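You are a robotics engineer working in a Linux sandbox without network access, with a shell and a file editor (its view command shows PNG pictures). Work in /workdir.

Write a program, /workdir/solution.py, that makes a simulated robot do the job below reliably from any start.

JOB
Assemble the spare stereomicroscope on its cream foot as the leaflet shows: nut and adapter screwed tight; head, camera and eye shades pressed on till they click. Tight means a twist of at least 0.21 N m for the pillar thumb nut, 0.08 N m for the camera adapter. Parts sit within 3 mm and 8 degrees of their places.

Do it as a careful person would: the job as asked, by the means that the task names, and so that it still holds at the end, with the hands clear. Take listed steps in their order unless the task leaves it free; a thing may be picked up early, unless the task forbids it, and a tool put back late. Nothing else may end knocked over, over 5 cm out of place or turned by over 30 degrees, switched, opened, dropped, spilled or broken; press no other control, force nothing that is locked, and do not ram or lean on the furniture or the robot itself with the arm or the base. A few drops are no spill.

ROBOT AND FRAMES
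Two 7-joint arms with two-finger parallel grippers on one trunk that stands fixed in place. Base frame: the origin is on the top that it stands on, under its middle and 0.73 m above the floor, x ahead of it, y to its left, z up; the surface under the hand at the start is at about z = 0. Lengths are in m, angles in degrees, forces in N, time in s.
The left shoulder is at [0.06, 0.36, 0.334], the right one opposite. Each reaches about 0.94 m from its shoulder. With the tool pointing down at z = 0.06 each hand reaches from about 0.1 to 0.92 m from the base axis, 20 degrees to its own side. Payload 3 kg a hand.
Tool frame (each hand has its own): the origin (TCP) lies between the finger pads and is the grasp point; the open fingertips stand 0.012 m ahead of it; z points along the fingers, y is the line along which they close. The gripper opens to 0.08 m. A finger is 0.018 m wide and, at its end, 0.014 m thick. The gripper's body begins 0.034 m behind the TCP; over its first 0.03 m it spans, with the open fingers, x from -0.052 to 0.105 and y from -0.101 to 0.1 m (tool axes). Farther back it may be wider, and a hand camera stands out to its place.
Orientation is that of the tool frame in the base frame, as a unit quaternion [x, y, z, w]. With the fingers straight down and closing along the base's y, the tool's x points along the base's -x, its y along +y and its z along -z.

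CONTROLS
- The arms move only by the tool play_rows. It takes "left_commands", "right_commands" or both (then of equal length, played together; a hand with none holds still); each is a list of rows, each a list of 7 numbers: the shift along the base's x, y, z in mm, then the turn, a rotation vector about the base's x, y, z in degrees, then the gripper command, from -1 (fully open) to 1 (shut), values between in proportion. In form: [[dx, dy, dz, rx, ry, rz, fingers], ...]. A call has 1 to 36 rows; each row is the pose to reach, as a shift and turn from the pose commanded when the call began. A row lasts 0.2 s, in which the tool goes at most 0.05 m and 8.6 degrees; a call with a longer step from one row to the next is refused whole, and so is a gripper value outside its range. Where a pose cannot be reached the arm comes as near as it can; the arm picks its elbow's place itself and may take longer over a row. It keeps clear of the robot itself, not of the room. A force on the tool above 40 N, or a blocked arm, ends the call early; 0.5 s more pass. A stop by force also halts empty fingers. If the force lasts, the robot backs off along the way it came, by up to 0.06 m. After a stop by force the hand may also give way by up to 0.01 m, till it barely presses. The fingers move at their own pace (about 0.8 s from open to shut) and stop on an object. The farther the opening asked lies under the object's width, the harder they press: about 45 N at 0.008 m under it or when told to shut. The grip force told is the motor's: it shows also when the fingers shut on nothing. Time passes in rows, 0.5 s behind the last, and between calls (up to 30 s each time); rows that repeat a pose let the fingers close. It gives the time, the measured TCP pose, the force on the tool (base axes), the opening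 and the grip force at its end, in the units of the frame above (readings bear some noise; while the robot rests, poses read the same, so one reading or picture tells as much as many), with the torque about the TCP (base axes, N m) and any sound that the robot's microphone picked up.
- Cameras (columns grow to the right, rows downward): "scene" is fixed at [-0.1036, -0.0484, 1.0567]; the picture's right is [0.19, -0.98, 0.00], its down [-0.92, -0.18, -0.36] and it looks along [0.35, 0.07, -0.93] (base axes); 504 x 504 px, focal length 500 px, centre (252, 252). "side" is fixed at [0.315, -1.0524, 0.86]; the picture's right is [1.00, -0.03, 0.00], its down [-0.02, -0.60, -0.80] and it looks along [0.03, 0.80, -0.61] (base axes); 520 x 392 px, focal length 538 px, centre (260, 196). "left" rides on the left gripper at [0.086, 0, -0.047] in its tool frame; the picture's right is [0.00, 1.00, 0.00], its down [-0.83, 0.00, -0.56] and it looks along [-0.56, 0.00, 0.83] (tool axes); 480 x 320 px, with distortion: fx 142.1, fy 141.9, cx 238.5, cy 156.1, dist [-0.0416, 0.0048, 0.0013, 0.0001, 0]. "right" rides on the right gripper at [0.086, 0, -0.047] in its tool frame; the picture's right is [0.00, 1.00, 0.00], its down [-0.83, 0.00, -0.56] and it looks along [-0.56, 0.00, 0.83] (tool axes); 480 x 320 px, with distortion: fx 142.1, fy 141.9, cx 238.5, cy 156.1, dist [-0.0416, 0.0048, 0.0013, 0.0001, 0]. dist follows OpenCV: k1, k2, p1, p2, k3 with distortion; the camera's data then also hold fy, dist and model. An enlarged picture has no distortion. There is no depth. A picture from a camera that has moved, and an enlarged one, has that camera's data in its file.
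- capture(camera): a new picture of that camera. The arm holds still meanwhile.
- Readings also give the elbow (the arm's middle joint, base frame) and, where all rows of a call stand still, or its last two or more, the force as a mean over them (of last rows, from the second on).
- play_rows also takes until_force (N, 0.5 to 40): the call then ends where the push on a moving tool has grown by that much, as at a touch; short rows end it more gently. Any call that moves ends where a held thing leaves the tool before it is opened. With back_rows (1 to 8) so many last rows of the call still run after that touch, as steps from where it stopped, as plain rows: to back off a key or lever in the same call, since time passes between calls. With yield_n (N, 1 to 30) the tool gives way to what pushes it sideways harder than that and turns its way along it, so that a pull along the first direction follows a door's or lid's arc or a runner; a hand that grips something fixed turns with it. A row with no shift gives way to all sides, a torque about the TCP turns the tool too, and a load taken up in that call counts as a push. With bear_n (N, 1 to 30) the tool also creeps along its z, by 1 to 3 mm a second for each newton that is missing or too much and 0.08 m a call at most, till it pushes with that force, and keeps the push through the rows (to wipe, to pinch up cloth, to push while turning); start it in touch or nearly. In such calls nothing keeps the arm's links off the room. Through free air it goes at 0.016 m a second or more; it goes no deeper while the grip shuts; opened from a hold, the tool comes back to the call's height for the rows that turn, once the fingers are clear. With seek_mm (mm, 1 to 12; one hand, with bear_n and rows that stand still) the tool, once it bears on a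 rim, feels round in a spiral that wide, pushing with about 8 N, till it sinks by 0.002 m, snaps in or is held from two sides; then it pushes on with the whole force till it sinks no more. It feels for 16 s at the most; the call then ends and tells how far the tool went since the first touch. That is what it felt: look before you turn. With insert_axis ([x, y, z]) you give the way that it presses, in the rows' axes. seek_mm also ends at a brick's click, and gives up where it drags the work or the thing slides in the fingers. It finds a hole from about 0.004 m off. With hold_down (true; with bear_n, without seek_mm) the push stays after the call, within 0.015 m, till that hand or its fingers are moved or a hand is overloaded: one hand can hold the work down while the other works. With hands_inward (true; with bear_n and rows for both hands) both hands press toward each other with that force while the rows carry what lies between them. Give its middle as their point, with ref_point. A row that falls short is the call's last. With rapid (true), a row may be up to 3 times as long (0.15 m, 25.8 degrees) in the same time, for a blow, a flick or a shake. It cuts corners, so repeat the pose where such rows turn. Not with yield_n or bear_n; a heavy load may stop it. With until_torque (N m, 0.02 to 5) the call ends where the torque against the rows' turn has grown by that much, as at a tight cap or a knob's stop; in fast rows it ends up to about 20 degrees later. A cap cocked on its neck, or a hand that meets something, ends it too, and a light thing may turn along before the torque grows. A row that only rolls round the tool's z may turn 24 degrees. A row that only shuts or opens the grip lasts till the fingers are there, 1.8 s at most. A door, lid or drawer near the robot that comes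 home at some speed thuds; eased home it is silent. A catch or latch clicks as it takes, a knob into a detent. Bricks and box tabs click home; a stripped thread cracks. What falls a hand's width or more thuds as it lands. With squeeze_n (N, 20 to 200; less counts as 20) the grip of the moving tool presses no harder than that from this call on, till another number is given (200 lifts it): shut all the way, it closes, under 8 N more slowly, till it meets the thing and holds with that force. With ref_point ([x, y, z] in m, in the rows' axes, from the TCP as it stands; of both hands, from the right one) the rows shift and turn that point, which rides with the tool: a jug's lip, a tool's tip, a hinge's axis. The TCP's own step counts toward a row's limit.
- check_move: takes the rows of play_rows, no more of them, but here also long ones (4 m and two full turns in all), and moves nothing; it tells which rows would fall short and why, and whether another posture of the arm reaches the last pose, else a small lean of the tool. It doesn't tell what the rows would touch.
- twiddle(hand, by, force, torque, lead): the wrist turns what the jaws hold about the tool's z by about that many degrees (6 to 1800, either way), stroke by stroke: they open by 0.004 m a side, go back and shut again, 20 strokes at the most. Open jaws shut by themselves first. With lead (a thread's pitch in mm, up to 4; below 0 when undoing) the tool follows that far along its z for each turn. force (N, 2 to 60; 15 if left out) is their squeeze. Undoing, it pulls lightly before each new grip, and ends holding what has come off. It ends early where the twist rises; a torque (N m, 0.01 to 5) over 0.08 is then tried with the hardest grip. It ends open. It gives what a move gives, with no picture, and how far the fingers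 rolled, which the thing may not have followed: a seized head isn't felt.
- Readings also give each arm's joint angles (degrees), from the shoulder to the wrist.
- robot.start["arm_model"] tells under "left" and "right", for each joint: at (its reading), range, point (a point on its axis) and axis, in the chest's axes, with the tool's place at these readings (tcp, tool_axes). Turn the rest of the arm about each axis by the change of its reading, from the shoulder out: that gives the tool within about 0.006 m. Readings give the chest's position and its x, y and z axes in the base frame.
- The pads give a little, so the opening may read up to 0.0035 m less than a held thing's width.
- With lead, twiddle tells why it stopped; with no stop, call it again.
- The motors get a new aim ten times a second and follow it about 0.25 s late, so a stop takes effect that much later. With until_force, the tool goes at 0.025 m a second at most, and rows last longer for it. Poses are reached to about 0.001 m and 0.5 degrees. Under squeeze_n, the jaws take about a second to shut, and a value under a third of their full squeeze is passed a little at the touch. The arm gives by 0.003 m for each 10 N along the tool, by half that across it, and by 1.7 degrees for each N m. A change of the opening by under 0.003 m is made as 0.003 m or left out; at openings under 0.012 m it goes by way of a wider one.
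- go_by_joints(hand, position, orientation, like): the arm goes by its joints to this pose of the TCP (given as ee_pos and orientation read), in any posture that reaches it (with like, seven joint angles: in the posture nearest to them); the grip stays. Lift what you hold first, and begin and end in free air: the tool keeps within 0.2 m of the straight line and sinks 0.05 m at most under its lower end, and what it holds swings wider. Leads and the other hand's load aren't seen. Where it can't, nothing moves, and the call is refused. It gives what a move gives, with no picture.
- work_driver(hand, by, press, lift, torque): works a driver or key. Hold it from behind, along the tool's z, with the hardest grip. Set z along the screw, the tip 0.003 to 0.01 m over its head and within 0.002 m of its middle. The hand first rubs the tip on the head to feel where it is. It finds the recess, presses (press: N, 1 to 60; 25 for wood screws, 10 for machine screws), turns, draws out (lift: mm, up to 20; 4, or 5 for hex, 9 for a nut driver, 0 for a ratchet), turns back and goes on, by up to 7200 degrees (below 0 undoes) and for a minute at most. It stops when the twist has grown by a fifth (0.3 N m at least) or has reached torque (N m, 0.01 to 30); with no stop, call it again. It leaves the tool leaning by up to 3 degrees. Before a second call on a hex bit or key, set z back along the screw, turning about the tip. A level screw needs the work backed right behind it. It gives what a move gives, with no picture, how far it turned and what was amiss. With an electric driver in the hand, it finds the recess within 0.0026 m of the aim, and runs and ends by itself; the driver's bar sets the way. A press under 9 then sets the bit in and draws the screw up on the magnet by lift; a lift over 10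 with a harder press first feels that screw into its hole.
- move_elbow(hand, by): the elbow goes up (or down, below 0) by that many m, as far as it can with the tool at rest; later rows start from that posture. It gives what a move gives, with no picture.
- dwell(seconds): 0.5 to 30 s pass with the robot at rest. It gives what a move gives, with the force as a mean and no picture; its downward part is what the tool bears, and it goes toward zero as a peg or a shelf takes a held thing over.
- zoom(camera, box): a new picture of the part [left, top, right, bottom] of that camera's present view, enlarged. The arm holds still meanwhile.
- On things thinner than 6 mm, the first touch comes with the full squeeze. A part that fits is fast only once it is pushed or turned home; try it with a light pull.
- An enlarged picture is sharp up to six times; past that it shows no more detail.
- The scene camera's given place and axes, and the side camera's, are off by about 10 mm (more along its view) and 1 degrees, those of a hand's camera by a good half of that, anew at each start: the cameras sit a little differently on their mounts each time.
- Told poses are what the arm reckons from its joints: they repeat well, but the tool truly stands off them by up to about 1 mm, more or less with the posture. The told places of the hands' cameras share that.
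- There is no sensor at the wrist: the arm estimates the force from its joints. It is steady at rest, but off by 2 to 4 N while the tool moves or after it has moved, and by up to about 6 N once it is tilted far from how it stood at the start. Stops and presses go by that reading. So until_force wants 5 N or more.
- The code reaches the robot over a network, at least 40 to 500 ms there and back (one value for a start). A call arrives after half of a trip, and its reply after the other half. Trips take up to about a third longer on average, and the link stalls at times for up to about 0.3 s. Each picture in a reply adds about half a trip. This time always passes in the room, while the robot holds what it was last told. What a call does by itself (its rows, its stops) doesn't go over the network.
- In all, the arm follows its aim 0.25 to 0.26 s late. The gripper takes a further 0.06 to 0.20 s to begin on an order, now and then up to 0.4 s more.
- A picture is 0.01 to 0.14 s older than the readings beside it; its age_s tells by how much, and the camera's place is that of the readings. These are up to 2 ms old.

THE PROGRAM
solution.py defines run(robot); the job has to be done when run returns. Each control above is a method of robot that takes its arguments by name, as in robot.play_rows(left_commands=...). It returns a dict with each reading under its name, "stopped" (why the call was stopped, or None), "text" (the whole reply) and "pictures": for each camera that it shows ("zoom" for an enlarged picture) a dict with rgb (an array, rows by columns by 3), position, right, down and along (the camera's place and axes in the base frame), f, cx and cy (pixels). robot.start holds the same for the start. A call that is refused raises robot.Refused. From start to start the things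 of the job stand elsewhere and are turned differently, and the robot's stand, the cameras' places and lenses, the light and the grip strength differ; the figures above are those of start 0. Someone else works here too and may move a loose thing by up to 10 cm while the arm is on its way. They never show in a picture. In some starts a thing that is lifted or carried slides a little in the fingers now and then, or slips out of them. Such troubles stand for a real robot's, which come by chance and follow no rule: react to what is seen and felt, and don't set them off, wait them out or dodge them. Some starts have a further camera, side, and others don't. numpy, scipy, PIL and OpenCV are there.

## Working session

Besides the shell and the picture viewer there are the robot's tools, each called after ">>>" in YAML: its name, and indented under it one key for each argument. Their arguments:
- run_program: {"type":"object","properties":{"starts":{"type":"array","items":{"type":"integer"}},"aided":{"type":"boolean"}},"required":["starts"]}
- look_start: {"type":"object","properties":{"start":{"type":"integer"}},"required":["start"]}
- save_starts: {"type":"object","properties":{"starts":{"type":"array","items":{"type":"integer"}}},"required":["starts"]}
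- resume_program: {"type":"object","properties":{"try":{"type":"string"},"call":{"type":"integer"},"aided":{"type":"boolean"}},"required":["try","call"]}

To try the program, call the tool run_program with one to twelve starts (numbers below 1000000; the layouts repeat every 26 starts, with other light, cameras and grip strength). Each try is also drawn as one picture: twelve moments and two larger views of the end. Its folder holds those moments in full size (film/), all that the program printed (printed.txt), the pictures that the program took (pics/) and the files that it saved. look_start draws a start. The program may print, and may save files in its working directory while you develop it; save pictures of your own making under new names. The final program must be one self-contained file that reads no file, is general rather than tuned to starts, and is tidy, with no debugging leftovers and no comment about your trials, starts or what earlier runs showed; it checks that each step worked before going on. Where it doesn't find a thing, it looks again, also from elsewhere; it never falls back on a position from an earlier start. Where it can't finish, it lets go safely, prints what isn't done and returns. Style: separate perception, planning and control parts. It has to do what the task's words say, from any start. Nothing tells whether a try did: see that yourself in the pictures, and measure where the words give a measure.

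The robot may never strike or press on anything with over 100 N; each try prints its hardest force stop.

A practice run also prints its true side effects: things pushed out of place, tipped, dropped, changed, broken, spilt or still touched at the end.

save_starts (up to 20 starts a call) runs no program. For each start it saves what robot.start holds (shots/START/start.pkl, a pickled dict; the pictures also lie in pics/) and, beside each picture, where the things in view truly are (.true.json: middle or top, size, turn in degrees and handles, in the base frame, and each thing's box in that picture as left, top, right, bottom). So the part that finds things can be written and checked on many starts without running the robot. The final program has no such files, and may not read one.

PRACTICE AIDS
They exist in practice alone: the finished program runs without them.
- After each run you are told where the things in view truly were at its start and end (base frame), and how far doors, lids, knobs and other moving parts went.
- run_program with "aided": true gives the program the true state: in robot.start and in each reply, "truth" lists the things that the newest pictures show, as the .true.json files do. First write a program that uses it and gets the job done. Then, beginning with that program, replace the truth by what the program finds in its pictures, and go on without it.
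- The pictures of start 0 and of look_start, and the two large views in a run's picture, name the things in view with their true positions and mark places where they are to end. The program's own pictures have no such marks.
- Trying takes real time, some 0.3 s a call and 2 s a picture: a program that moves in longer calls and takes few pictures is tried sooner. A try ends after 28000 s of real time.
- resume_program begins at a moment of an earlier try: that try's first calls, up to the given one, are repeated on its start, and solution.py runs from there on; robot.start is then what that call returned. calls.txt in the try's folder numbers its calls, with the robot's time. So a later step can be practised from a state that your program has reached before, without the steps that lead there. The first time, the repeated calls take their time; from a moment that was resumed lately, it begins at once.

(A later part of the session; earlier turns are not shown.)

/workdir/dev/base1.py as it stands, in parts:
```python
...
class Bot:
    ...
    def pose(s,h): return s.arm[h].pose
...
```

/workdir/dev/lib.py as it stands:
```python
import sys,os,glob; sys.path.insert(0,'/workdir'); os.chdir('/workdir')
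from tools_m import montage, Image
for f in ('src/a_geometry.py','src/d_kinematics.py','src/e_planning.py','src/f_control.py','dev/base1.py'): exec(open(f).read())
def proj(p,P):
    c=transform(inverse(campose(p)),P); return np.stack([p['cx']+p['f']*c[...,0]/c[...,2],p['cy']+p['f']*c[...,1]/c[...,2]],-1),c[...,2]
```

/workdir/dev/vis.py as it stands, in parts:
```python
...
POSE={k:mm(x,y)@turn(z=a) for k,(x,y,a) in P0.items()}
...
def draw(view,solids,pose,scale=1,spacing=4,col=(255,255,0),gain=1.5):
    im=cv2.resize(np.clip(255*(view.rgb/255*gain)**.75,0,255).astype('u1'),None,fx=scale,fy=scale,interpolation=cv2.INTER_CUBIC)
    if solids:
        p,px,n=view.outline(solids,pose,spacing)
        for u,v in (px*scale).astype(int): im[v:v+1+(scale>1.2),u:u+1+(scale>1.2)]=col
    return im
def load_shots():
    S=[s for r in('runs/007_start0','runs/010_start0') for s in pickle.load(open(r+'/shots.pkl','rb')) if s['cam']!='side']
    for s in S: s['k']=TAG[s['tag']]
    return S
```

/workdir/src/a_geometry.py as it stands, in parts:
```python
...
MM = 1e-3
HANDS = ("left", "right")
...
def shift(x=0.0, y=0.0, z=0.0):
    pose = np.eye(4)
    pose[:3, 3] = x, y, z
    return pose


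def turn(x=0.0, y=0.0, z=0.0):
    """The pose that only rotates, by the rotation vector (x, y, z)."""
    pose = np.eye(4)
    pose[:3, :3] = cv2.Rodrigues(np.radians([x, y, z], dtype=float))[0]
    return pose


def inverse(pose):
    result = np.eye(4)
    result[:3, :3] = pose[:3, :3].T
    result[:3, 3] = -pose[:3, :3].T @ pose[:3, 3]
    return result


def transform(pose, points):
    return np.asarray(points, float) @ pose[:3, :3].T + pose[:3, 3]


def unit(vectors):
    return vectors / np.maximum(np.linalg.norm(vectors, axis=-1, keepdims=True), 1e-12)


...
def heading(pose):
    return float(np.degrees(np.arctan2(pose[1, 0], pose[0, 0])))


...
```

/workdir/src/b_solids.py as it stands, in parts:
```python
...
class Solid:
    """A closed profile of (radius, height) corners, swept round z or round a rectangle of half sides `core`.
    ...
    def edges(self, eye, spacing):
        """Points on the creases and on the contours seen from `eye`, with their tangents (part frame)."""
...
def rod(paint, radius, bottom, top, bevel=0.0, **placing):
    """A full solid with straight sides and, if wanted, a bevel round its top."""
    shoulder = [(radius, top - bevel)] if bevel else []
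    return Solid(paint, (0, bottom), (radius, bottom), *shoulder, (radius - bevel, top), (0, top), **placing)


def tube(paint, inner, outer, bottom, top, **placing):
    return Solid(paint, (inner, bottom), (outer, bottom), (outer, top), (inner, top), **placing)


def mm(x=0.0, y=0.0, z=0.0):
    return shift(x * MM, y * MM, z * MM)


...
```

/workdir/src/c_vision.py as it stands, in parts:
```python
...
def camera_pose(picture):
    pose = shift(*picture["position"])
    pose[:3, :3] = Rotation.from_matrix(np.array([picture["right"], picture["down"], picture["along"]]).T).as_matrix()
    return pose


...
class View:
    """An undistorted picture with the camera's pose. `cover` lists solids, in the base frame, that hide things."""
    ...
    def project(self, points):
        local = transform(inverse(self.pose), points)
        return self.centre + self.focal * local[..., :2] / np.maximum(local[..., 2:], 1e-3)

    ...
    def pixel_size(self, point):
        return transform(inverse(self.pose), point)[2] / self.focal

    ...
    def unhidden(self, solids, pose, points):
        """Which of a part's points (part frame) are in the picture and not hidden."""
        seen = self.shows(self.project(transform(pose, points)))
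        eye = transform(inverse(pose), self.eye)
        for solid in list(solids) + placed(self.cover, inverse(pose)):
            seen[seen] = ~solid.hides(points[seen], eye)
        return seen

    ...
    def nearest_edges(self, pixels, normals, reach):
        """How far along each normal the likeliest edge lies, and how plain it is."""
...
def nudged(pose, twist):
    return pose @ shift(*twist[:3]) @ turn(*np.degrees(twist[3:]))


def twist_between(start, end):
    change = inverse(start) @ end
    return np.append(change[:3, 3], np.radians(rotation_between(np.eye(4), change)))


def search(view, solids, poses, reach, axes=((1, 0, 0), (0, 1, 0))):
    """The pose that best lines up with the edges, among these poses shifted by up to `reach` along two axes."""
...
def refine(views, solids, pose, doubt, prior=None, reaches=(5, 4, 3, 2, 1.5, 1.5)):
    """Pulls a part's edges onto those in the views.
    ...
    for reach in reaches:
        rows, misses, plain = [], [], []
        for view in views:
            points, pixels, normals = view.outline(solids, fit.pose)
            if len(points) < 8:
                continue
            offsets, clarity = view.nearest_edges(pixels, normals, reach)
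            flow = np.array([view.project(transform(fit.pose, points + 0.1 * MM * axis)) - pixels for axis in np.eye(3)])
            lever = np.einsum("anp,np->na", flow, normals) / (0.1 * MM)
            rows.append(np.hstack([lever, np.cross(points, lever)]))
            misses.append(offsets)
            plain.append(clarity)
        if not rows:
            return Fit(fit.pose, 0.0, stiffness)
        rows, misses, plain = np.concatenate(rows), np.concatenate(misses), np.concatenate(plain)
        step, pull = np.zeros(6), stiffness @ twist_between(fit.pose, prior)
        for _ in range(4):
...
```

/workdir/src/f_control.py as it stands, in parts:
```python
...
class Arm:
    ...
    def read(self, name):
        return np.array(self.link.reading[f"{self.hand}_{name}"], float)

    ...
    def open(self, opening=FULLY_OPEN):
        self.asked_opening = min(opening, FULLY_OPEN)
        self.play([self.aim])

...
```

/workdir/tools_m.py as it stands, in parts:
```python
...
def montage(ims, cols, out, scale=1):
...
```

View /workdir/m.png

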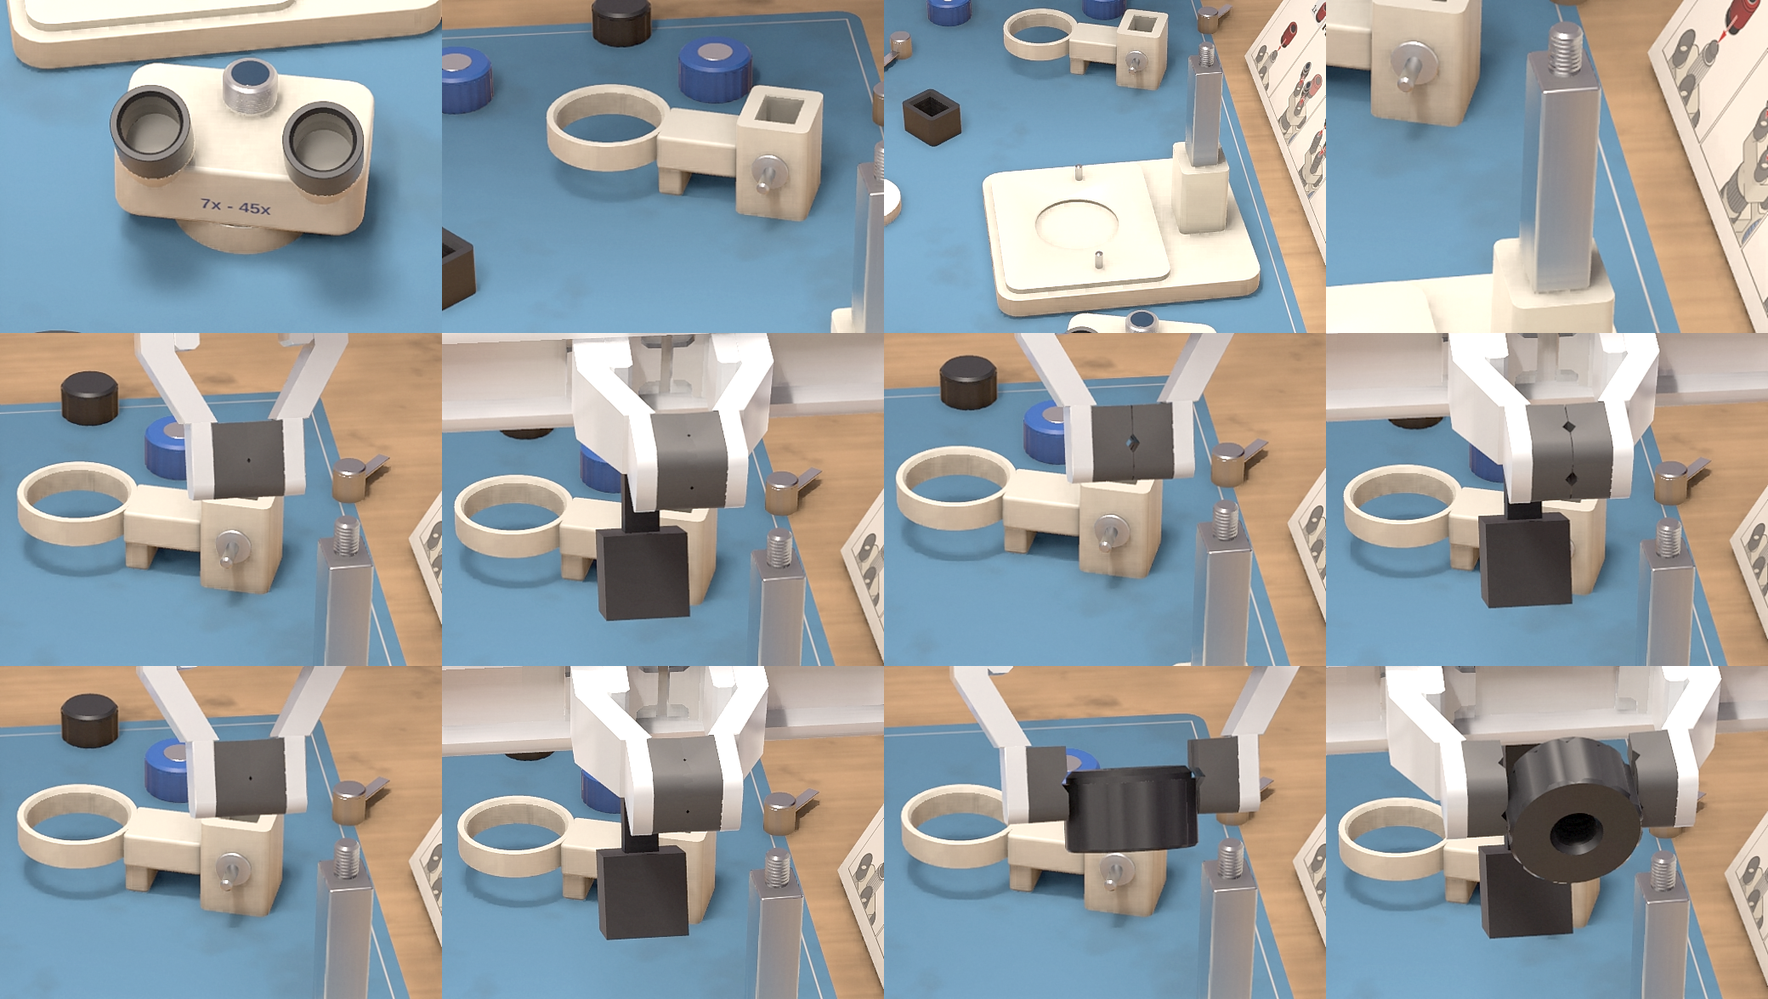

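```bash
cd /workdir && cat > dev/shapes.txt <<'E'
SH={}
r=$10; sy=$-27; py=$62; t0=$14; t1=$18; t2=$66; t3=$138; px=$46; pz=$30; pr=$2.5; pny=$-27; rr=$28
SH['foot']=[rod('cream',r,0,t0,1,core=($72-r,$87-r)), rod('cream',8,t0,t1,core=($58,$50),at=mm(y=$-25)), rod('cream',4,t0,t2,core=($14,$11),at=mm(y=py)),
  rod('metal',1,t2,t3,core=($10,$7),at=mm(y=py)), rod('metal',$5,t3,$152,at=mm(y=py)), rod('metal',pr,t1,pz,at=mm(px,pny)), rod('metal',pr,t1,pz,at=mm(-px,pny)), tube('cream',rr,rr+.01,t1-.01,t1,at=mm(y=sy))]
SH['disc']=[rod('white',$27.5,0,$10)]
h=$19.5
SH['wheel']=[rod('blue',$18.3,0,h,$1.5), rod('metal',$8.3,h,20)]
SH['nut']=[rod('black',$15.4,0,$19,$1.2)]
a=$8; b=$34
SH['camera']=[rod('black',$17,0,a), rod('red',$21,a,b,$2.5), rod('black',$12,b,b+.2)]
a=$14.5; h=$16; m=$8; i=$12
SH['shade']=[Solid('green',(i,0),(a,0),(a,m),($16.5,h),($14,h),(i,m))]
SH['zring']=[tube('black',$21,$27.2,0,$20)]
i=$19; a=$16; o=$29; h=$36
SH['light']=[tube('black',i,$24,0,a), Solid('black',(i,a),(o,a),(o,h),($20.5,h),(i,$34.5)), tube('yellow',o-.5,o+.1,$24,$30)]
a=$20; b=$42; o=$13.8; h=$50
SH['eyepiece']=[rod('metal',$9.5,0,a), rod('black',o,a,b), rod('black',$11.7,b,h,$1), tube('white',o-.5,o+.1,$21.5,$23.5), rod('glass',$9,h,h+.1)]
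a=$45; b=$53; h=$88; o=$18
SH['objective']=[rod('black',o,0,a), tube('red',o-.5,o+.1,$3,$6), rod('cream',$25.5,a,b), rod('metal',$20,b,h,$1.5), rod('glass',$14,h,h+.1)]
o=$6; h=$24; c=$1.5
SH['collar']=[Solid('black',(.1,0),(o,0),(o,h),(c,h),(.1,h-c),core=($12.3,$9.3))]
z=$6
SH['clip']=[rod('metal',$8.5,0,$18,$1), rod('metal',.1,z-1,z,core=($13.5,$3.5),at=mm(x=$22))]
a=$31
SH['adapter']=[rod('metal',$14.3,0,a,$1), rod('black',$11,a,$41,$1)]
y=$48; z=$26; l=$38; w=$21; h=$48
SH['arm']=[tube('cream',$24.5,$28.5,$24,$38,at=mm(y=$-37)), rod('cream',2,$20,$38,core=($10,$19),at=mm(y=$11)), rod('cream',3,0,h,core=($16,$13),at=mm(y=y)), tube('cream',.1,.11,h-.01,h,core=($12.5,$9.5),at=mm(y=y)),
  rod('metal',$3,-l,l,at=mm(y=y,z=z)@turn(y=90)), rod('metal',$9,-w,w,at=mm(y=y,z=z)@turn(y=90))]
a=$16; b=$42; y=$10; p=$56; tx=$31; ty=$-12; ta=$25; i=$10.3; o=$13.5; t0=$10; t1=$28; r=$8
SH['head']=[rod('cream',$24,0,a,at=mm(y=$10)), rod('cream',r,a,b,core=($45-r,$28-r),at=mm(y=$8)), rod('metal',$9,b,p,1,at=mm(y=y)), rod('glass',$6,p,p+.1,at=mm(y=y)),
  tube('black',i,o,t0,t1,at=mm(tx,ty,42)@turn(x=ta)), tube('black',i,o,t0,t1,at=mm(-tx,ty,42)@turn(x=ta))]
E
cat > dev/ba.py <<'E'
exec(open('/workdir/dev/vis.py').read())
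import re
class Shapes:
    def __init__(s,fn='dev/shapes.txt'):
        s.fn=fn; txt=open(fn).read(); s.chunks={}; s.vals={}; cur=[]
        lines=txt.split('\n')[1:]; blocks=[]
        for ln in lines:
            if not ln.strip(): continue
            if ln.startswith(' '): blocks[-1]+='\n'+ln
            elif cur: blocks[-1]+='\n'+ln
            else: blocks.append(ln)
            cur=not (ln.startswith('SH[') or ln.startswith(' '))
        for b in blocks:
            k=re.search(r"SH\['(\w+)'\]",b).group(1); vals=[]
            def sub(m): vals.append(float(m.group(1))); return f'V[{len(vals)-1}]'
            src=re.sub(r'\$(-?[\d.]+)',sub,b); s.chunks[k]=(src,compile(src,k,'exec')); s.vals[k]=np.array(vals)
    def make(s,k,v=None):
        L={'V':s.vals[k] if v is None else v,'SH':{}}; exec(s.chunks[k][1],globals(),L); return L['SH'][k]
    def text(s,k,mark='$'): return re.sub(r'V\[(\d+)\]',lambda m:mark+'%g'%round(s.vals[k][int(m.group(1))],1),s.chunks[k][0])
    def save(s): open(s.fn,'w').write('SH={}\n'+'\n'.join(s.text(k) for k in s.chunks)+'\n')
def alledges(solids,eye,step): return [np.concatenate(g) for g in zip(*(s.edges(eye,step) for s in solids))]
def adjust(shots,Z,st,reach,shape_sd=1.,view_sd=(.5,.05),free=None,fsd=1e-5,pose_sd={}):
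    """st: dict(cor={hand:4x4},pose={k:4x4}); each shot has 'view','nu' (4x4)"""
    ks=sorted({s['k'] for s in shots}); ix={}; n=0
    for h in HANDS: ix[h]=np.arange(n,n+7); n+=7
    for k in ks: ix[k]=np.arange(n,n+6+len(Z.vals[k])); n+=6+len(Z.vals[k])
    for i,s in enumerate(shots): ix[i]=np.arange(n,n+6); n+=6
    data=[]; pert={k:[Z.make(k,Z.vals[k]+1e-4*e) for e in np.eye(len(Z.vals[k]))] if (free is None or k in free) and shape_sd>0 else None for k in ks}; base={k:Z.make(k) for k in ks}
    for i,s in enumerate(shots):
        v=s['view']; k=s['k']; h=s['cam']; v.pose=camera_pose(s)@st['cor'][h]@s['nu']; v.focal=s['f']*st['f'][h]; T=st['pose'][k]
        eye=transform(inverse(T),v.eye); step=6*v.pixel_size(T[:3,3]); P,Tg=alledges(base[k],eye,step); seen=v.unhidden(base[k],T,P); P=P[seen]; Tg=Tg[seen]
        if len(P)<10: continue
        W=transform(T,P); px=v.project(W); nr=unit(v.project(transform(T,P+1e-4*Tg))-px)[:,::-1]*(1,-1)
        off,pl=v.nearest_edges(px,nr,reach)
        lev=np.einsum('anp,np->na',np.array([v.project(transform(T,P+1e-5*a))-px for a in np.eye(3)]),nr)/1e-5
        Jp=np.hstack([lev,np.cross(P,lev)]); Js=np.zeros((len(P),len(Z.vals[k])))
        if pert[k]:
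            for j,sol in enumerate(pert[k]):
                Q=alledges(sol,eye,step)[0]
                if len(Q)==len(seen):
                    d=(Q[seen]-P)/1e-4; d[np.abs(d).max(1)>.01]=0; Js[:,j]=(d*lev).sum(1)
        C=transform(inverse(v.pose),W); lc=lev@T[:3,:3].T@v.pose[:3,:3]; Jc=-np.hstack([lc,np.cross(C,lc)]); Jf=((px-v.centre)*nr).sum(1)[:,None]
        data.append((np.concatenate([ix[h],ix[k],ix[i]]),np.hstack([Jc,Jf,Jp,Js,Jc]),off,pl,s))
    sd=np.ones(n); x0=np.zeros(n)
    for h in HANDS: sd[ix[h]]=[.01]*3+[.02]*3+[fsd]
    for k in ks:
        p=pose_sd.get(k,(5,5,.01,.001,.001,5 if k in('foot','arm','head','clip','collar') else .001) if k!='adapter' else (.3,5,5,5,.001,.001))
        sd[ix[k]]=[*np.array(p[:3])*MM,*np.radians(p[3:])]+[max(shape_sd,1e-5)]*len(Z.vals[k])
    for i,s in enumerate(shots): sd[ix[i]]=[view_sd[0]*MM]*3+[np.radians(view_sd[1])]*3; x0[ix[i]]=twist_between(s['nu'],np.eye(4))
    x=np.zeros(n)
    for it in range(4):
        H=np.diag(1/sd**2); g=x0/sd**2
        for idx,J,off,pl,s in data:
            w=.5*pl/(1+((off-J@x[idx])/(.35*reach))**2)**2; H[np.ix_(idx,idx)]+=(J.T*w)@J; g[idx]+=(J.T*w)@off
        x=np.linalg.solve(H,g)
    for idx,J,off,pl,s in data: s['support']=float(np.mean(pl*(np.abs(off-J@x[idx])<1)))
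    for h in HANDS: st['cor'][h]=nudged(st['cor'][h],x[ix[h]][:6]); st['f'][h]*=1+x[ix[h]][6]
    for k in ks: st['pose'][k]=nudged(st['pose'][k],x[ix[k]][:6]); Z.vals[k]=Z.vals[k]+x[ix[k]][6:]
    for i,s in enumerate(shots): s['nu']=nudged(s['nu'],x[ix[i]]); s['view'].pose=camera_pose(s)@st['cor'][s['cam']]@s['nu']
    return np.sqrt(np.diag(np.linalg.inv(H))),ix
def tw(T): t=twist_between(np.eye(4),T); return np.append(t[:3]/MM,np.degrees(t[3:]))
def load_state(S):
    st=pickle.load(open('dev/ba.pkl','rb'))
    for s,nu in zip(S,st['nus']): s['nu']=nu; s['view']=View(s,camera_pose(s)@st['cor'][s['cam']]@nu)
    return st
def save_state(S,st): st['nus']=[s['nu'] for s in S]; pickle.dump(st,open('dev/ba.pkl','wb'))
E
cat > dev/t.py <<'E'
exec(open('/workdir/dev/ba.py').read())
S=load_shots(); Z=Shapes(); COR=pickle.load(open('dev/cor0.pkl','rb'))
for it in range(2):
  obs={h:[] for h in HANDS}
  for s in S:
    if s['k'] in('disc','wheel','zring','nut','eyepiece','collar','light'):
        sol=Z.make(s['k'])
        v=View(s,camera_pose(s)@COR[s['cam']]); f=search(v,sol,[POSE[s['k']]],.012); f2=refine([v],sol,f.pose,(10,10,.1,.01,.01,.01))
        c=transform(f2.pose,(0,0,sol[0].top)); obs[s['cam']].append((v,v.project(c),transform(POSE[s['k']],(0,0,sol[0].top)),s['k'],f2.support))
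  for h in HANDS:
    def res(x):
        out=[]
        for v,px,P,*_ in obs[h]:
            c=transform(inverse(nudged(v.pose,x)),P); out+=list((v.centre+v.focal*c[:2]/c[2]-px)*c[2]/v.focal*1000)
        return out
    r=least_squares(res,np.zeros(6),loss='cauchy',x_scale=.01); COR[h]=nudged(COR[h],r.x); print(h,tw(COR[h]),np.abs(r.fun).mean())
    if it: print([(o[3],round(o[4],2),*np.round(e,1).tolist()) for o,e in zip(obs[h],r.fun.reshape(-1,2))])
st=dict(cor=COR,pose=POSE,f={h:1. for h in HANDS})
for s in S: s['nu']=np.eye(4)
save_state(S,st)
E
time python dev/t.py
```

```text
left [  0.58   3.8  -13.25   0.43   0.38  -0.27] 0.7392796300995396
right [ 1.39  8.48 -3.16  1.12  0.01 -0.21] 0.4312886031353683
left [  0.63   2.69 -13.2    0.09   0.37  -0.18] 0.6572842402695425
[('disc', 0.56, 0.7, 1.5), ('disc', 0.68, -1.0, 0.3), ('disc', 0.53, -1.3, -0.4), ('disc', 0.7, -0.7, -0.9), ('disc', 0.62, 0.8, -0.8), ('disc', 0.62, 1.4, 0.1), ('collar', 0.42, 0.7, 1.2), ('collar', 0.43, -0.6, -0.1), ('collar', 0.33, -0.8, -0.3), ('collar', 0.63, -0.2, -0.6), ('collar', 0.45, 1.1, -0.5), ('collar', 0.55, 1.3, 1.0), ('wheel', 0.38, -0.4, 0.8), ('wheel', 0.42, -1.1, -0.2), ('wheel', 0.34, -0.9, -0.8), ('wheel', 0.4, 0.2, -1.0), ('wheel', 0.43, 1.6, -0.1), ('wheel', 0.51, 0.4, 0.7), ('nut', 0.38, -1.0, 0.4), ('nut', 0.34, -0.8, -0.2), ('nut', 0.35, 0.4, -0.3), ('collar', 0.61, 1.0, 0.4), ('wheel', 0.42, 0.7, -1.4), ('light', 0.45, 0.4, -0.1), ('light', 0.38, 0.0, 0.4), ('light', 0.38, -1.1, -0.4), ('light', 0.29, -0.6, -0.4), ('zring', 0.42, 0.0, -0.3), ('zring', 0.34, 0.3, 1.2), ('zring', 0.4, -0.2, 1.8), ('zring', 0.34, -0.3, 0.5), ('zring', 0.32, -0.6, -0.1), ('eyepiece', 0.6, 0.9, -0.2), ('eyepiece', 0.53, 0.8, 0.9), ('eyepiece', 0.45, -0.1, 1.3)]
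right [ 1.28  8.18 -3.56  1.04  0.07 -0.28] 0.3679073686387541
[('disc', 0.61, 0.7, -0.2), ('disc', 0.74, -0.4, 0.5), ('disc', 0.64, -0.2, 0.4), ('disc', 0.59, -0.7, -0.1), ('disc', 0.68, -0.2, -0.2), ('collar', 0.34, 0.3, -0.4), ('collar', 0.43, 0.5, 0.2), ('collar', 0.43, 0.2, 0.2), ('collar', 0.34, -0.3, -0.2), ('collar', 0.61, 0.0, -0.5), ('wheel', 0.32, 0.3, 0.8), ('wheel', 0.29, -0.7, 0.4), ('wheel', 0.41, -0.0, -1.0), ('wheel', 0.33, 0.0, 0.1), ('nut', 0.39, 0.2, -0.0), ('nut', 0.41, -1.0, -0.2), ('nut', 0.31, 0.6, 0.5), ('nut', 0.34, 1.0, -0.0), ('nut', 0.3, -0.2, 0.6), ('eyepiece', 0.51, -0.2, -0.3), ('eyepiece', 0.34, 0.1, -1.1), ('eyepiece', 0.5, 0.1, 0.0)]
real	0m6.518s
user	0m11.813s
sys	0m0.730s
```

```bash
cd /workdir && export OMP_NUM_THREADS=1 OPENBLAS_NUM_THREADS=1 && cat > dev/t.py <<'E'
exec(open('/workdir/dev/ba.py').read())
S=load_shots(); Z=Shapes(); st=load_state(S)
for k in('camera','shade'):
    sol=Z.make(k); ps=[]
    for s in S:
        if s['k']==k: f=search(s['view'],sol,[st['pose'][k]],.025); ps.append(f.pose[:3,3]); print(k,f.pose[:3,3]*1000,f.support)
    st['pose'][k]=shift(*np.median(ps,axis=0))
good=[s for s in S if s['k'] in('disc','wheel','zring','nut','eyepiece','collar','camera')]
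for reach in (10,8,6,4,3,2): adjust(good,Z,st,reach,view_sd=(.6,.05))
for h in HANDS: print(tw(st['cor'][h]))
for k in Z.chunks: print(Z.text(k,''))
Z.save(); save_state(S,st)
ims=[]
for k,idx in (('foot',(0,1,5,3)),('arm',(0,1,4)),('head',(0,2,4)),('objective',(1,)),('shade',(1,))):
    L=[s for s in S if s['k']==k]; ims+=[draw(L[i]['view'],Z.make(k),st['pose'][k],1.25) for i in idx]
montage(ims,3,'m.png')
E
time python dev/t.py
```

```text
camera [ 407.17 -370.91    0.  ] 0.5630620121955872
camera [ 405.83 -369.5     0.  ] 0.5257010459899902
camera [ 407.17 -370.91    0.  ] 0.4852937161922455
camera [ 407.38 -370.81    0.  ] 0.5218932032585144
camera [ 406.14 -370.86    0.  ] 0.5421470403671265
camera [ 406.19 -370.81    0.  ] 0.556965172290802
shade [ 452.39 -121.74    0.  ] 0.4345586597919464
shade [ 449.81 -122.22    0.  ] 0.43744951486587524
shade [ 449.77 -120.45    0.  ] 0.5050274133682251
shade [ 449.77 -119.32    0.  ] 0.4302750527858734
shade [ 452.39 -121.74    0.  ] 0.4940985441207886
[  0.65   3.08 -13.2    0.27   0.36  -0.17]
[ 2.3   6.01 -3.23  0.48 -0.23 -0.46]
r=10; sy=-27; py=62; t0=14; t1=18; t2=66; t3=138; px=46; pz=30; pr=2.5; pny=-27; rr=28
SH['foot']=[rod('cream',r,0,t0,1,core=(72-r,87-r)), rod('cream',8,t0,t1,core=(58,50),at=mm(y=-25)), rod('cream',4,t0,t2,core=(14,11),at=mm(y=py)),
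  rod('metal',1,t2,t3,core=(10,7),at=mm(y=py)), rod('metal',5,t3,152,at=mm(y=py)), rod('metal',pr,t1,pz,at=mm(px,pny)), rod('metal',pr,t1,pz,at=mm(-px,pny)), tube('cream',rr,rr+.01,t1-.01,t1,at=mm(y=sy))]
SH['disc']=[rod('white',28.1,0,8.5)]
h=19.8
SH['wheel']=[rod('blue',18.6,0,h,1.5), rod('metal',9,h,20)]
SH['nut']=[rod('black',15.3,0,17.6,0)]
a=9.5; b=33.7
SH['camera']=[rod('black',19.9,0,a), rod('red',21.9,a,b,2), rod('black',13,b,b+.2)]
a=14.5; h=16; m=8; i=12
SH['shade']=[Solid('green',(i,0),(a,0),(a,m),(16.5,h),(14,h),(i,m))]
SH['zring']=[tube('black',22.7,27.8,0,19.8)]
i=19; a=16; o=29; h=36
SH['light']=[tube('black',i,24,0,a), Solid('black',(i,a),(o,a),(o,h),(20.5,h),(i,34.5)), tube('yellow',o-.5,o+.1,24,30)]
a=19.3; b=41.2; o=14.4; h=49
SH['eyepiece']=[rod('metal',10,0,a), rod('black',o,a,b), rod('black',12,b,h,1.3), tube('white',o-.5,o+.1,20.7,22.8), rod('glass',9,h,h+.1)]
a=45; b=53; h=88; o=18
SH['objective']=[rod('black',o,0,a), tube('red',o-.5,o+.1,3,6), rod('cream',25.5,a,b), rod('metal',20,b,h,1.5), rod('glass',14,h,h+.1)]
o=4.5; h=23.8; c=0.2
SH['collar']=[Solid('black',(.1,0),(o,0),(o,h),(c,h),(.1,h-c),core=(13.8,10.8))]
z=6
SH['clip']=[rod('metal',8.5,0,18,1), rod('metal',.1,z-1,z,core=(13.5,3.5),at=mm(x=22))]
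a=31
SH['adapter']=[rod('metal',14.3,0,a,1), rod('black',11,a,41,1)]
y=48; z=26; l=38; w=21; h=48
SH['arm']=[tube('cream',24.5,28.5,24,38,at=mm(y=-37)), rod('cream',2,20,38,core=(10,19),at=mm(y=11)), rod('cream',3,0,h,core=(16,13),at=mm(y=y)), tube('cream',.1,.11,h-.01,h,core=(12.5,9.5),at=mm(y=y)),
  rod('metal',3,-l,l,at=mm(y=y,z=z)@turn(y=90)), rod('metal',9,-w,w,at=mm(y=y,z=z)@turn(y=90))]
a=16; b=42; y=10; p=56; tx=31; ty=-12; ta=25; i=10.3; o=13.5; t0=10; t1=28; r=8
SH['head']=[rod('cream',24,0,a,at=mm(y=10)), rod('cream',r,a,b,core=(45-r,28-r),at=mm(y=8)), rod('metal',9,b,p,1,at=mm(y=y)), rod('glass',6,p,p+.1,at=mm(y=y)),
  tube('black',i,o,t0,t1,at=mm(tx,ty,42)@turn(x=ta)), tube('black',i,o,t0,t1,at=mm(-tx,ty,42)@turn(x=ta))]
real	0m6.172s
user	0m5.479s
sys	0m0.684s
```

View /workdir/m.png

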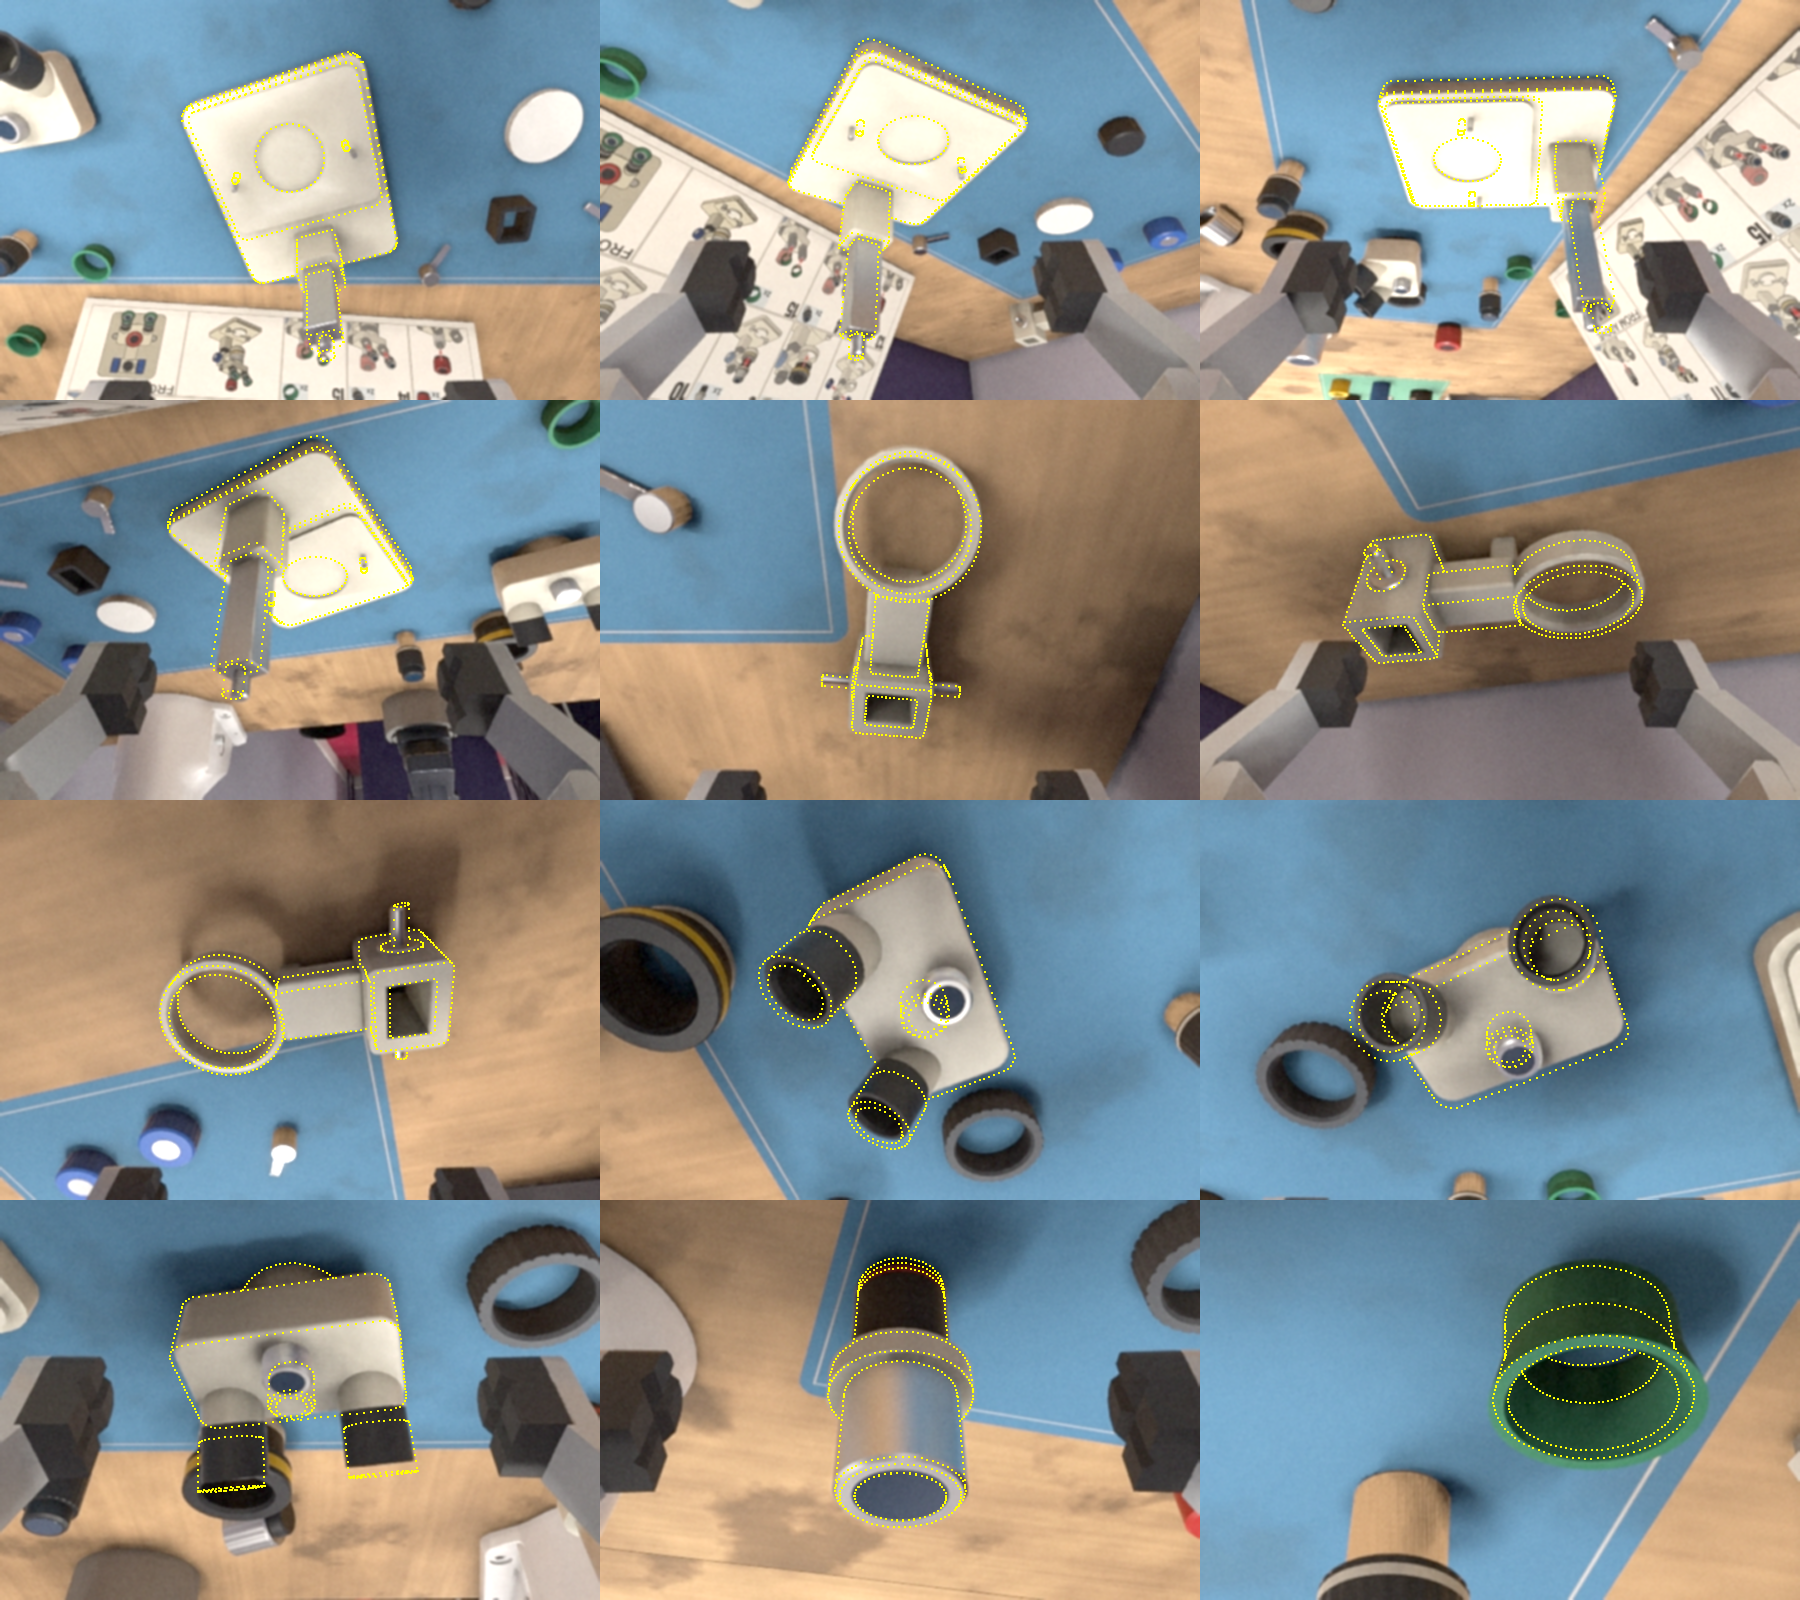

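```bash
cd /workdir && export OMP_NUM_THREADS=1 OPENBLAS_NUM_THREADS=1 && python - <<'E'
s=open('dev/shapes.txt').read()
for a,b in [("py=$62","py=$60"),("px=$46","px=$49"),("pny=$-27","pny=$-20"),("core=($58,$50),at=mm(y=$-25)","core=($58,$48),at=mm(y=$-27)"),("y=$10; p=$56","y=$18; p=$56"),("ta=$25","ta=$30"),("t1=$28","t1=$27"),
 ("a=$14.5; h=$16; m=$8; i=$12","a=$15.5; h=$17; m=$9; i=$12.3"),("($16.5,h),($14,h)","($17.5,h),($15,h)"),("tube('cream',$24.5,$28.5,$24,$38","tube('cream',$24.5,$28.5,$20,$36"),("rod('white',$28.1,0,$8.5)","rod('white',$27.5,0,$10,$1)"),("$15.3,0,$17.6,$0)","$15.3,0,$19,$1.5)"),
 ("o=$4.5; h=$23.8; c=$0.2","o=$4; h=$24; c=$2"),("SH['collar']=[Solid('black',(.1,0),(o,0),(o,h),(c,h),(.1,h-c),core=($13.8,$10.8))]","SH['collar']=[rod('black',3,0,h,core=($15.3,$12.3)),Solid('black',(.1,0),(o,0),(o,h),(c,h),(.1,h-c),core=($12,$9))]")]:
    assert a in s,a
    s=s.replace(a,b)
s=s.replace("SH['collar']=[rod('black',3,0,h,core=($15.3,$12.3)),Solid('black',(.1,0),(o,0),(o,h),(c,h),(.1,h-c),core=($12,$9))]","SH['collar']=[tube('black',2.99,3,0,h,core=($15.3,$12.3)),Solid('black',(.1,0),(.11,0),(.11,h-c),(c,h),(c-.01,h),(.1,h-c),core=($12,$9))]")
s=s.replace("SH['collar']=[tube('black',2.99,3,0,h,core=($15.3,$12.3)),Solid('black',(.1,0),(.11,0),(.11,h-c),(c,h),(c-.01,h),(.1,h-c),core=($12,$9))]","SH['collar']=[Solid('black',(.1,0),(o,0),(o,h),(c,h),(.1,h-c),core=($12,$9))]").replace("o=$4; h=$24; c=$2","o=$6.2; h=$24; c=$2")
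open('dev/shapes.txt','w').write(s)
E
cat > dev/t.py <<'E'
exec(open('/workdir/dev/ba.py').read())
S=load_shots(); Z=Shapes(); st=load_state(S)
for reach in (8,6,5,4,4,3,3,2,2): sd,ix=adjust(S,Z,st,reach,view_sd=(.6,.05),shape_sd=.7)
for h in HANDS: print(tw(st['cor'][h]))
for k in Z.chunks: print(Z.text(k,''), (st['pose'][k][:3,3]*1000), round(heading(st['pose'][k]),1), np.round(np.mean([s['support'] for s in S if s['k']==k]),2))
Z.save(); save_state(S,st)
ims=[]
for k,idx in (('foot',(0,1,5,3)),('arm',(0,1,4)),('head',(0,2,4)),('objective',(1,)),('shade',(1,))):
    L=[s for s in S if s['k']==k]; ims+=[draw(L[i]['view'],Z.make(k),st['pose'][k],1.25,6,(255,0,0),1.2) for i in idx]
montage(ims,3,'m.png')
E
time python dev/t.py
```

```text
[  0.65   3.22 -13.15   0.33   0.33  -0.17]
[ 2.28  6.04 -3.17  0.5  -0.21 -0.46]
r=15.5; sy=-27.1; py=57.3; t0=15.3; t1=18.1; t2=64.7; t3=136.1; px=50.2; pz=29.9; pr=2; pny=-18.9; rr=28.9
SH['foot']=[rod('cream',r,0,t0,1,core=(72.4-r,87.4-r)), rod('cream',8,t0,t1,core=(57.7,45.7),at=mm(y=-26.8)), rod('cream',4,t0,t2,core=(14.9,12),at=mm(y=py)),
  rod('metal',1,t2,t3,core=(10.9,7.8),at=mm(y=py)), rod('metal',4.7,t3,149.7,at=mm(y=py)), rod('metal',pr,t1,pz,at=mm(px,pny)), rod('metal',pr,t1,pz,at=mm(-px,pny)), tube('cream',rr,rr+.01,t1-.01,t1,at=mm(y=sy))] [370.02  78.36   0.01] -73.3 0.7
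SH['disc']=[rod('white',28.1,0,8.5,-0)] [322.09 275.79   0.01] 0.0 0.96
h=19.8
SH['wheel']=[rod('blue',18.6,0,h,1.5), rod('metal',9,h,20)] [334.18 396.58  -0.  ] -0.0 0.66
SH['nut']=[rod('black',15,0,19.1,1.5)] [226.92 194.19  -0.  ] -0.0 0.56
a=9.5; b=33.7
SH['camera']=[rod('black',19.9,0,a), rod('red',21.9,a,b,2), rod('black',13,b,b+.2)] [ 406.74 -371.05   -0.  ] 0.0 0.86
a=15.6; h=17.2; m=8.2; i=12.3
SH['shade']=[Solid('green',(i,0),(a,0),(a,m),(18,h),(15.4,h),(i,m))] [ 450.88 -121.49    0.  ] 0.0 0.69
SH['zring']=[tube('black',22.7,27.8,0,19.8)] [ 322.27 -234.87   -0.  ] 0.0 0.66
i=19.3; a=21.5; o=29.3; h=34.7
SH['light']=[tube('black',i,24.8,0,a), Solid('black',(i,a),(o,a),(o,h),(20.7,h),(i,33.2)), tube('yellow',o-.5,o+.1,24.9,31.1)] [197.3 -96.9   0. ] -0.0 0.54
a=19.3; b=41.2; o=14.4; h=49
SH['eyepiece']=[rod('metal',10,0,a), rod('black',o,a,b), rod('black',12,b,h,1.2), tube('white',o-.5,o+.1,20.7,22.8), rod('glass',9,h,h+.1)] [ 430.1  -184.69    0.  ] -0.0 0.71
a=43.1; b=52.1; h=86.8; o=18.7
SH['objective']=[rod('black',o,0,a), tube('red',o-.5,o+.1,0.3,7.4), rod('cream',26,a,b), rod('metal',19.6,b,h,0), rod('glass',14.9,h,h+.1)] [ 210.79 -288.13    0.  ] -0.0 0.77
o=5.5; h=23.8; c=1.2
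SH['collar']=[Solid('black',(.1,0),(o,0),(o,h),(c,h),(.1,h-c),core=(12.8,9.8))] [402.26 269.79  -0.  ] -173.4 0.57
z=7.1
SH['clip']=[rod('metal',8.5,0,17.7,0.8), rod('metal',.1,z-1,z,core=(13.9,3.4),at=mm(x=22))] [407.66 370.53  -0.  ] -117.9 0.72
a=31.7
SH['adapter']=[rod('metal',14,0,a,-0), rod('black',10.9,a,42.4,-0)] [ 131.19 -122.61   14.98] 118.9 0.26
y=47.4; z=27; l=37.9; w=21.9; h=47.5
SH['arm']=[tube('cream',26.6,29.8,18.9,33.7,at=mm(y=-36.6)), rod('cream',2,16.5,32.9,core=(12.8,18.7),at=mm(y=11.2)), rod('cream',3,0,h,core=(17.2,14.2),at=mm(y=y)), tube('cream',.1,.11,h-.01,h,core=(12.3,9.3),at=mm(y=y)),
  rod('metal',0.4,-l,l,at=mm(y=y,z=z)@turn(y=90)), rod('metal',9.2,-w,w,at=mm(y=y,z=z)@turn(y=90))] [446.99 478.6   -0.  ] -95.9 0.74
a=13.9; b=38.7; y=19.3; p=51.6; tx=29.9; ty=-12.1; ta=30.1; i=11.5; o=13.8; t0=3.2; t1=23.9; r=9.8
SH['head']=[rod('cream',24,0,a,at=mm(y=9.5)), rod('cream',r,a,b,core=(44.8-r,27.8-r),at=mm(y=7.2)), rod('metal',7.8,b,p,1,at=mm(y=y)), rod('glass',6.8,p,p+.1,at=mm(y=y)),
  tube('black',i,o,t0,t1,at=mm(tx,ty,42)@turn(x=ta)), tube('black',i,o,t0,t1,at=mm(-tx,ty,42)@turn(x=ta))] [ 294.87 -129.23   -0.  ] -80.0 0.75
real	0m28.055s
user	0m27.345s
sys	0m0.708s
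```

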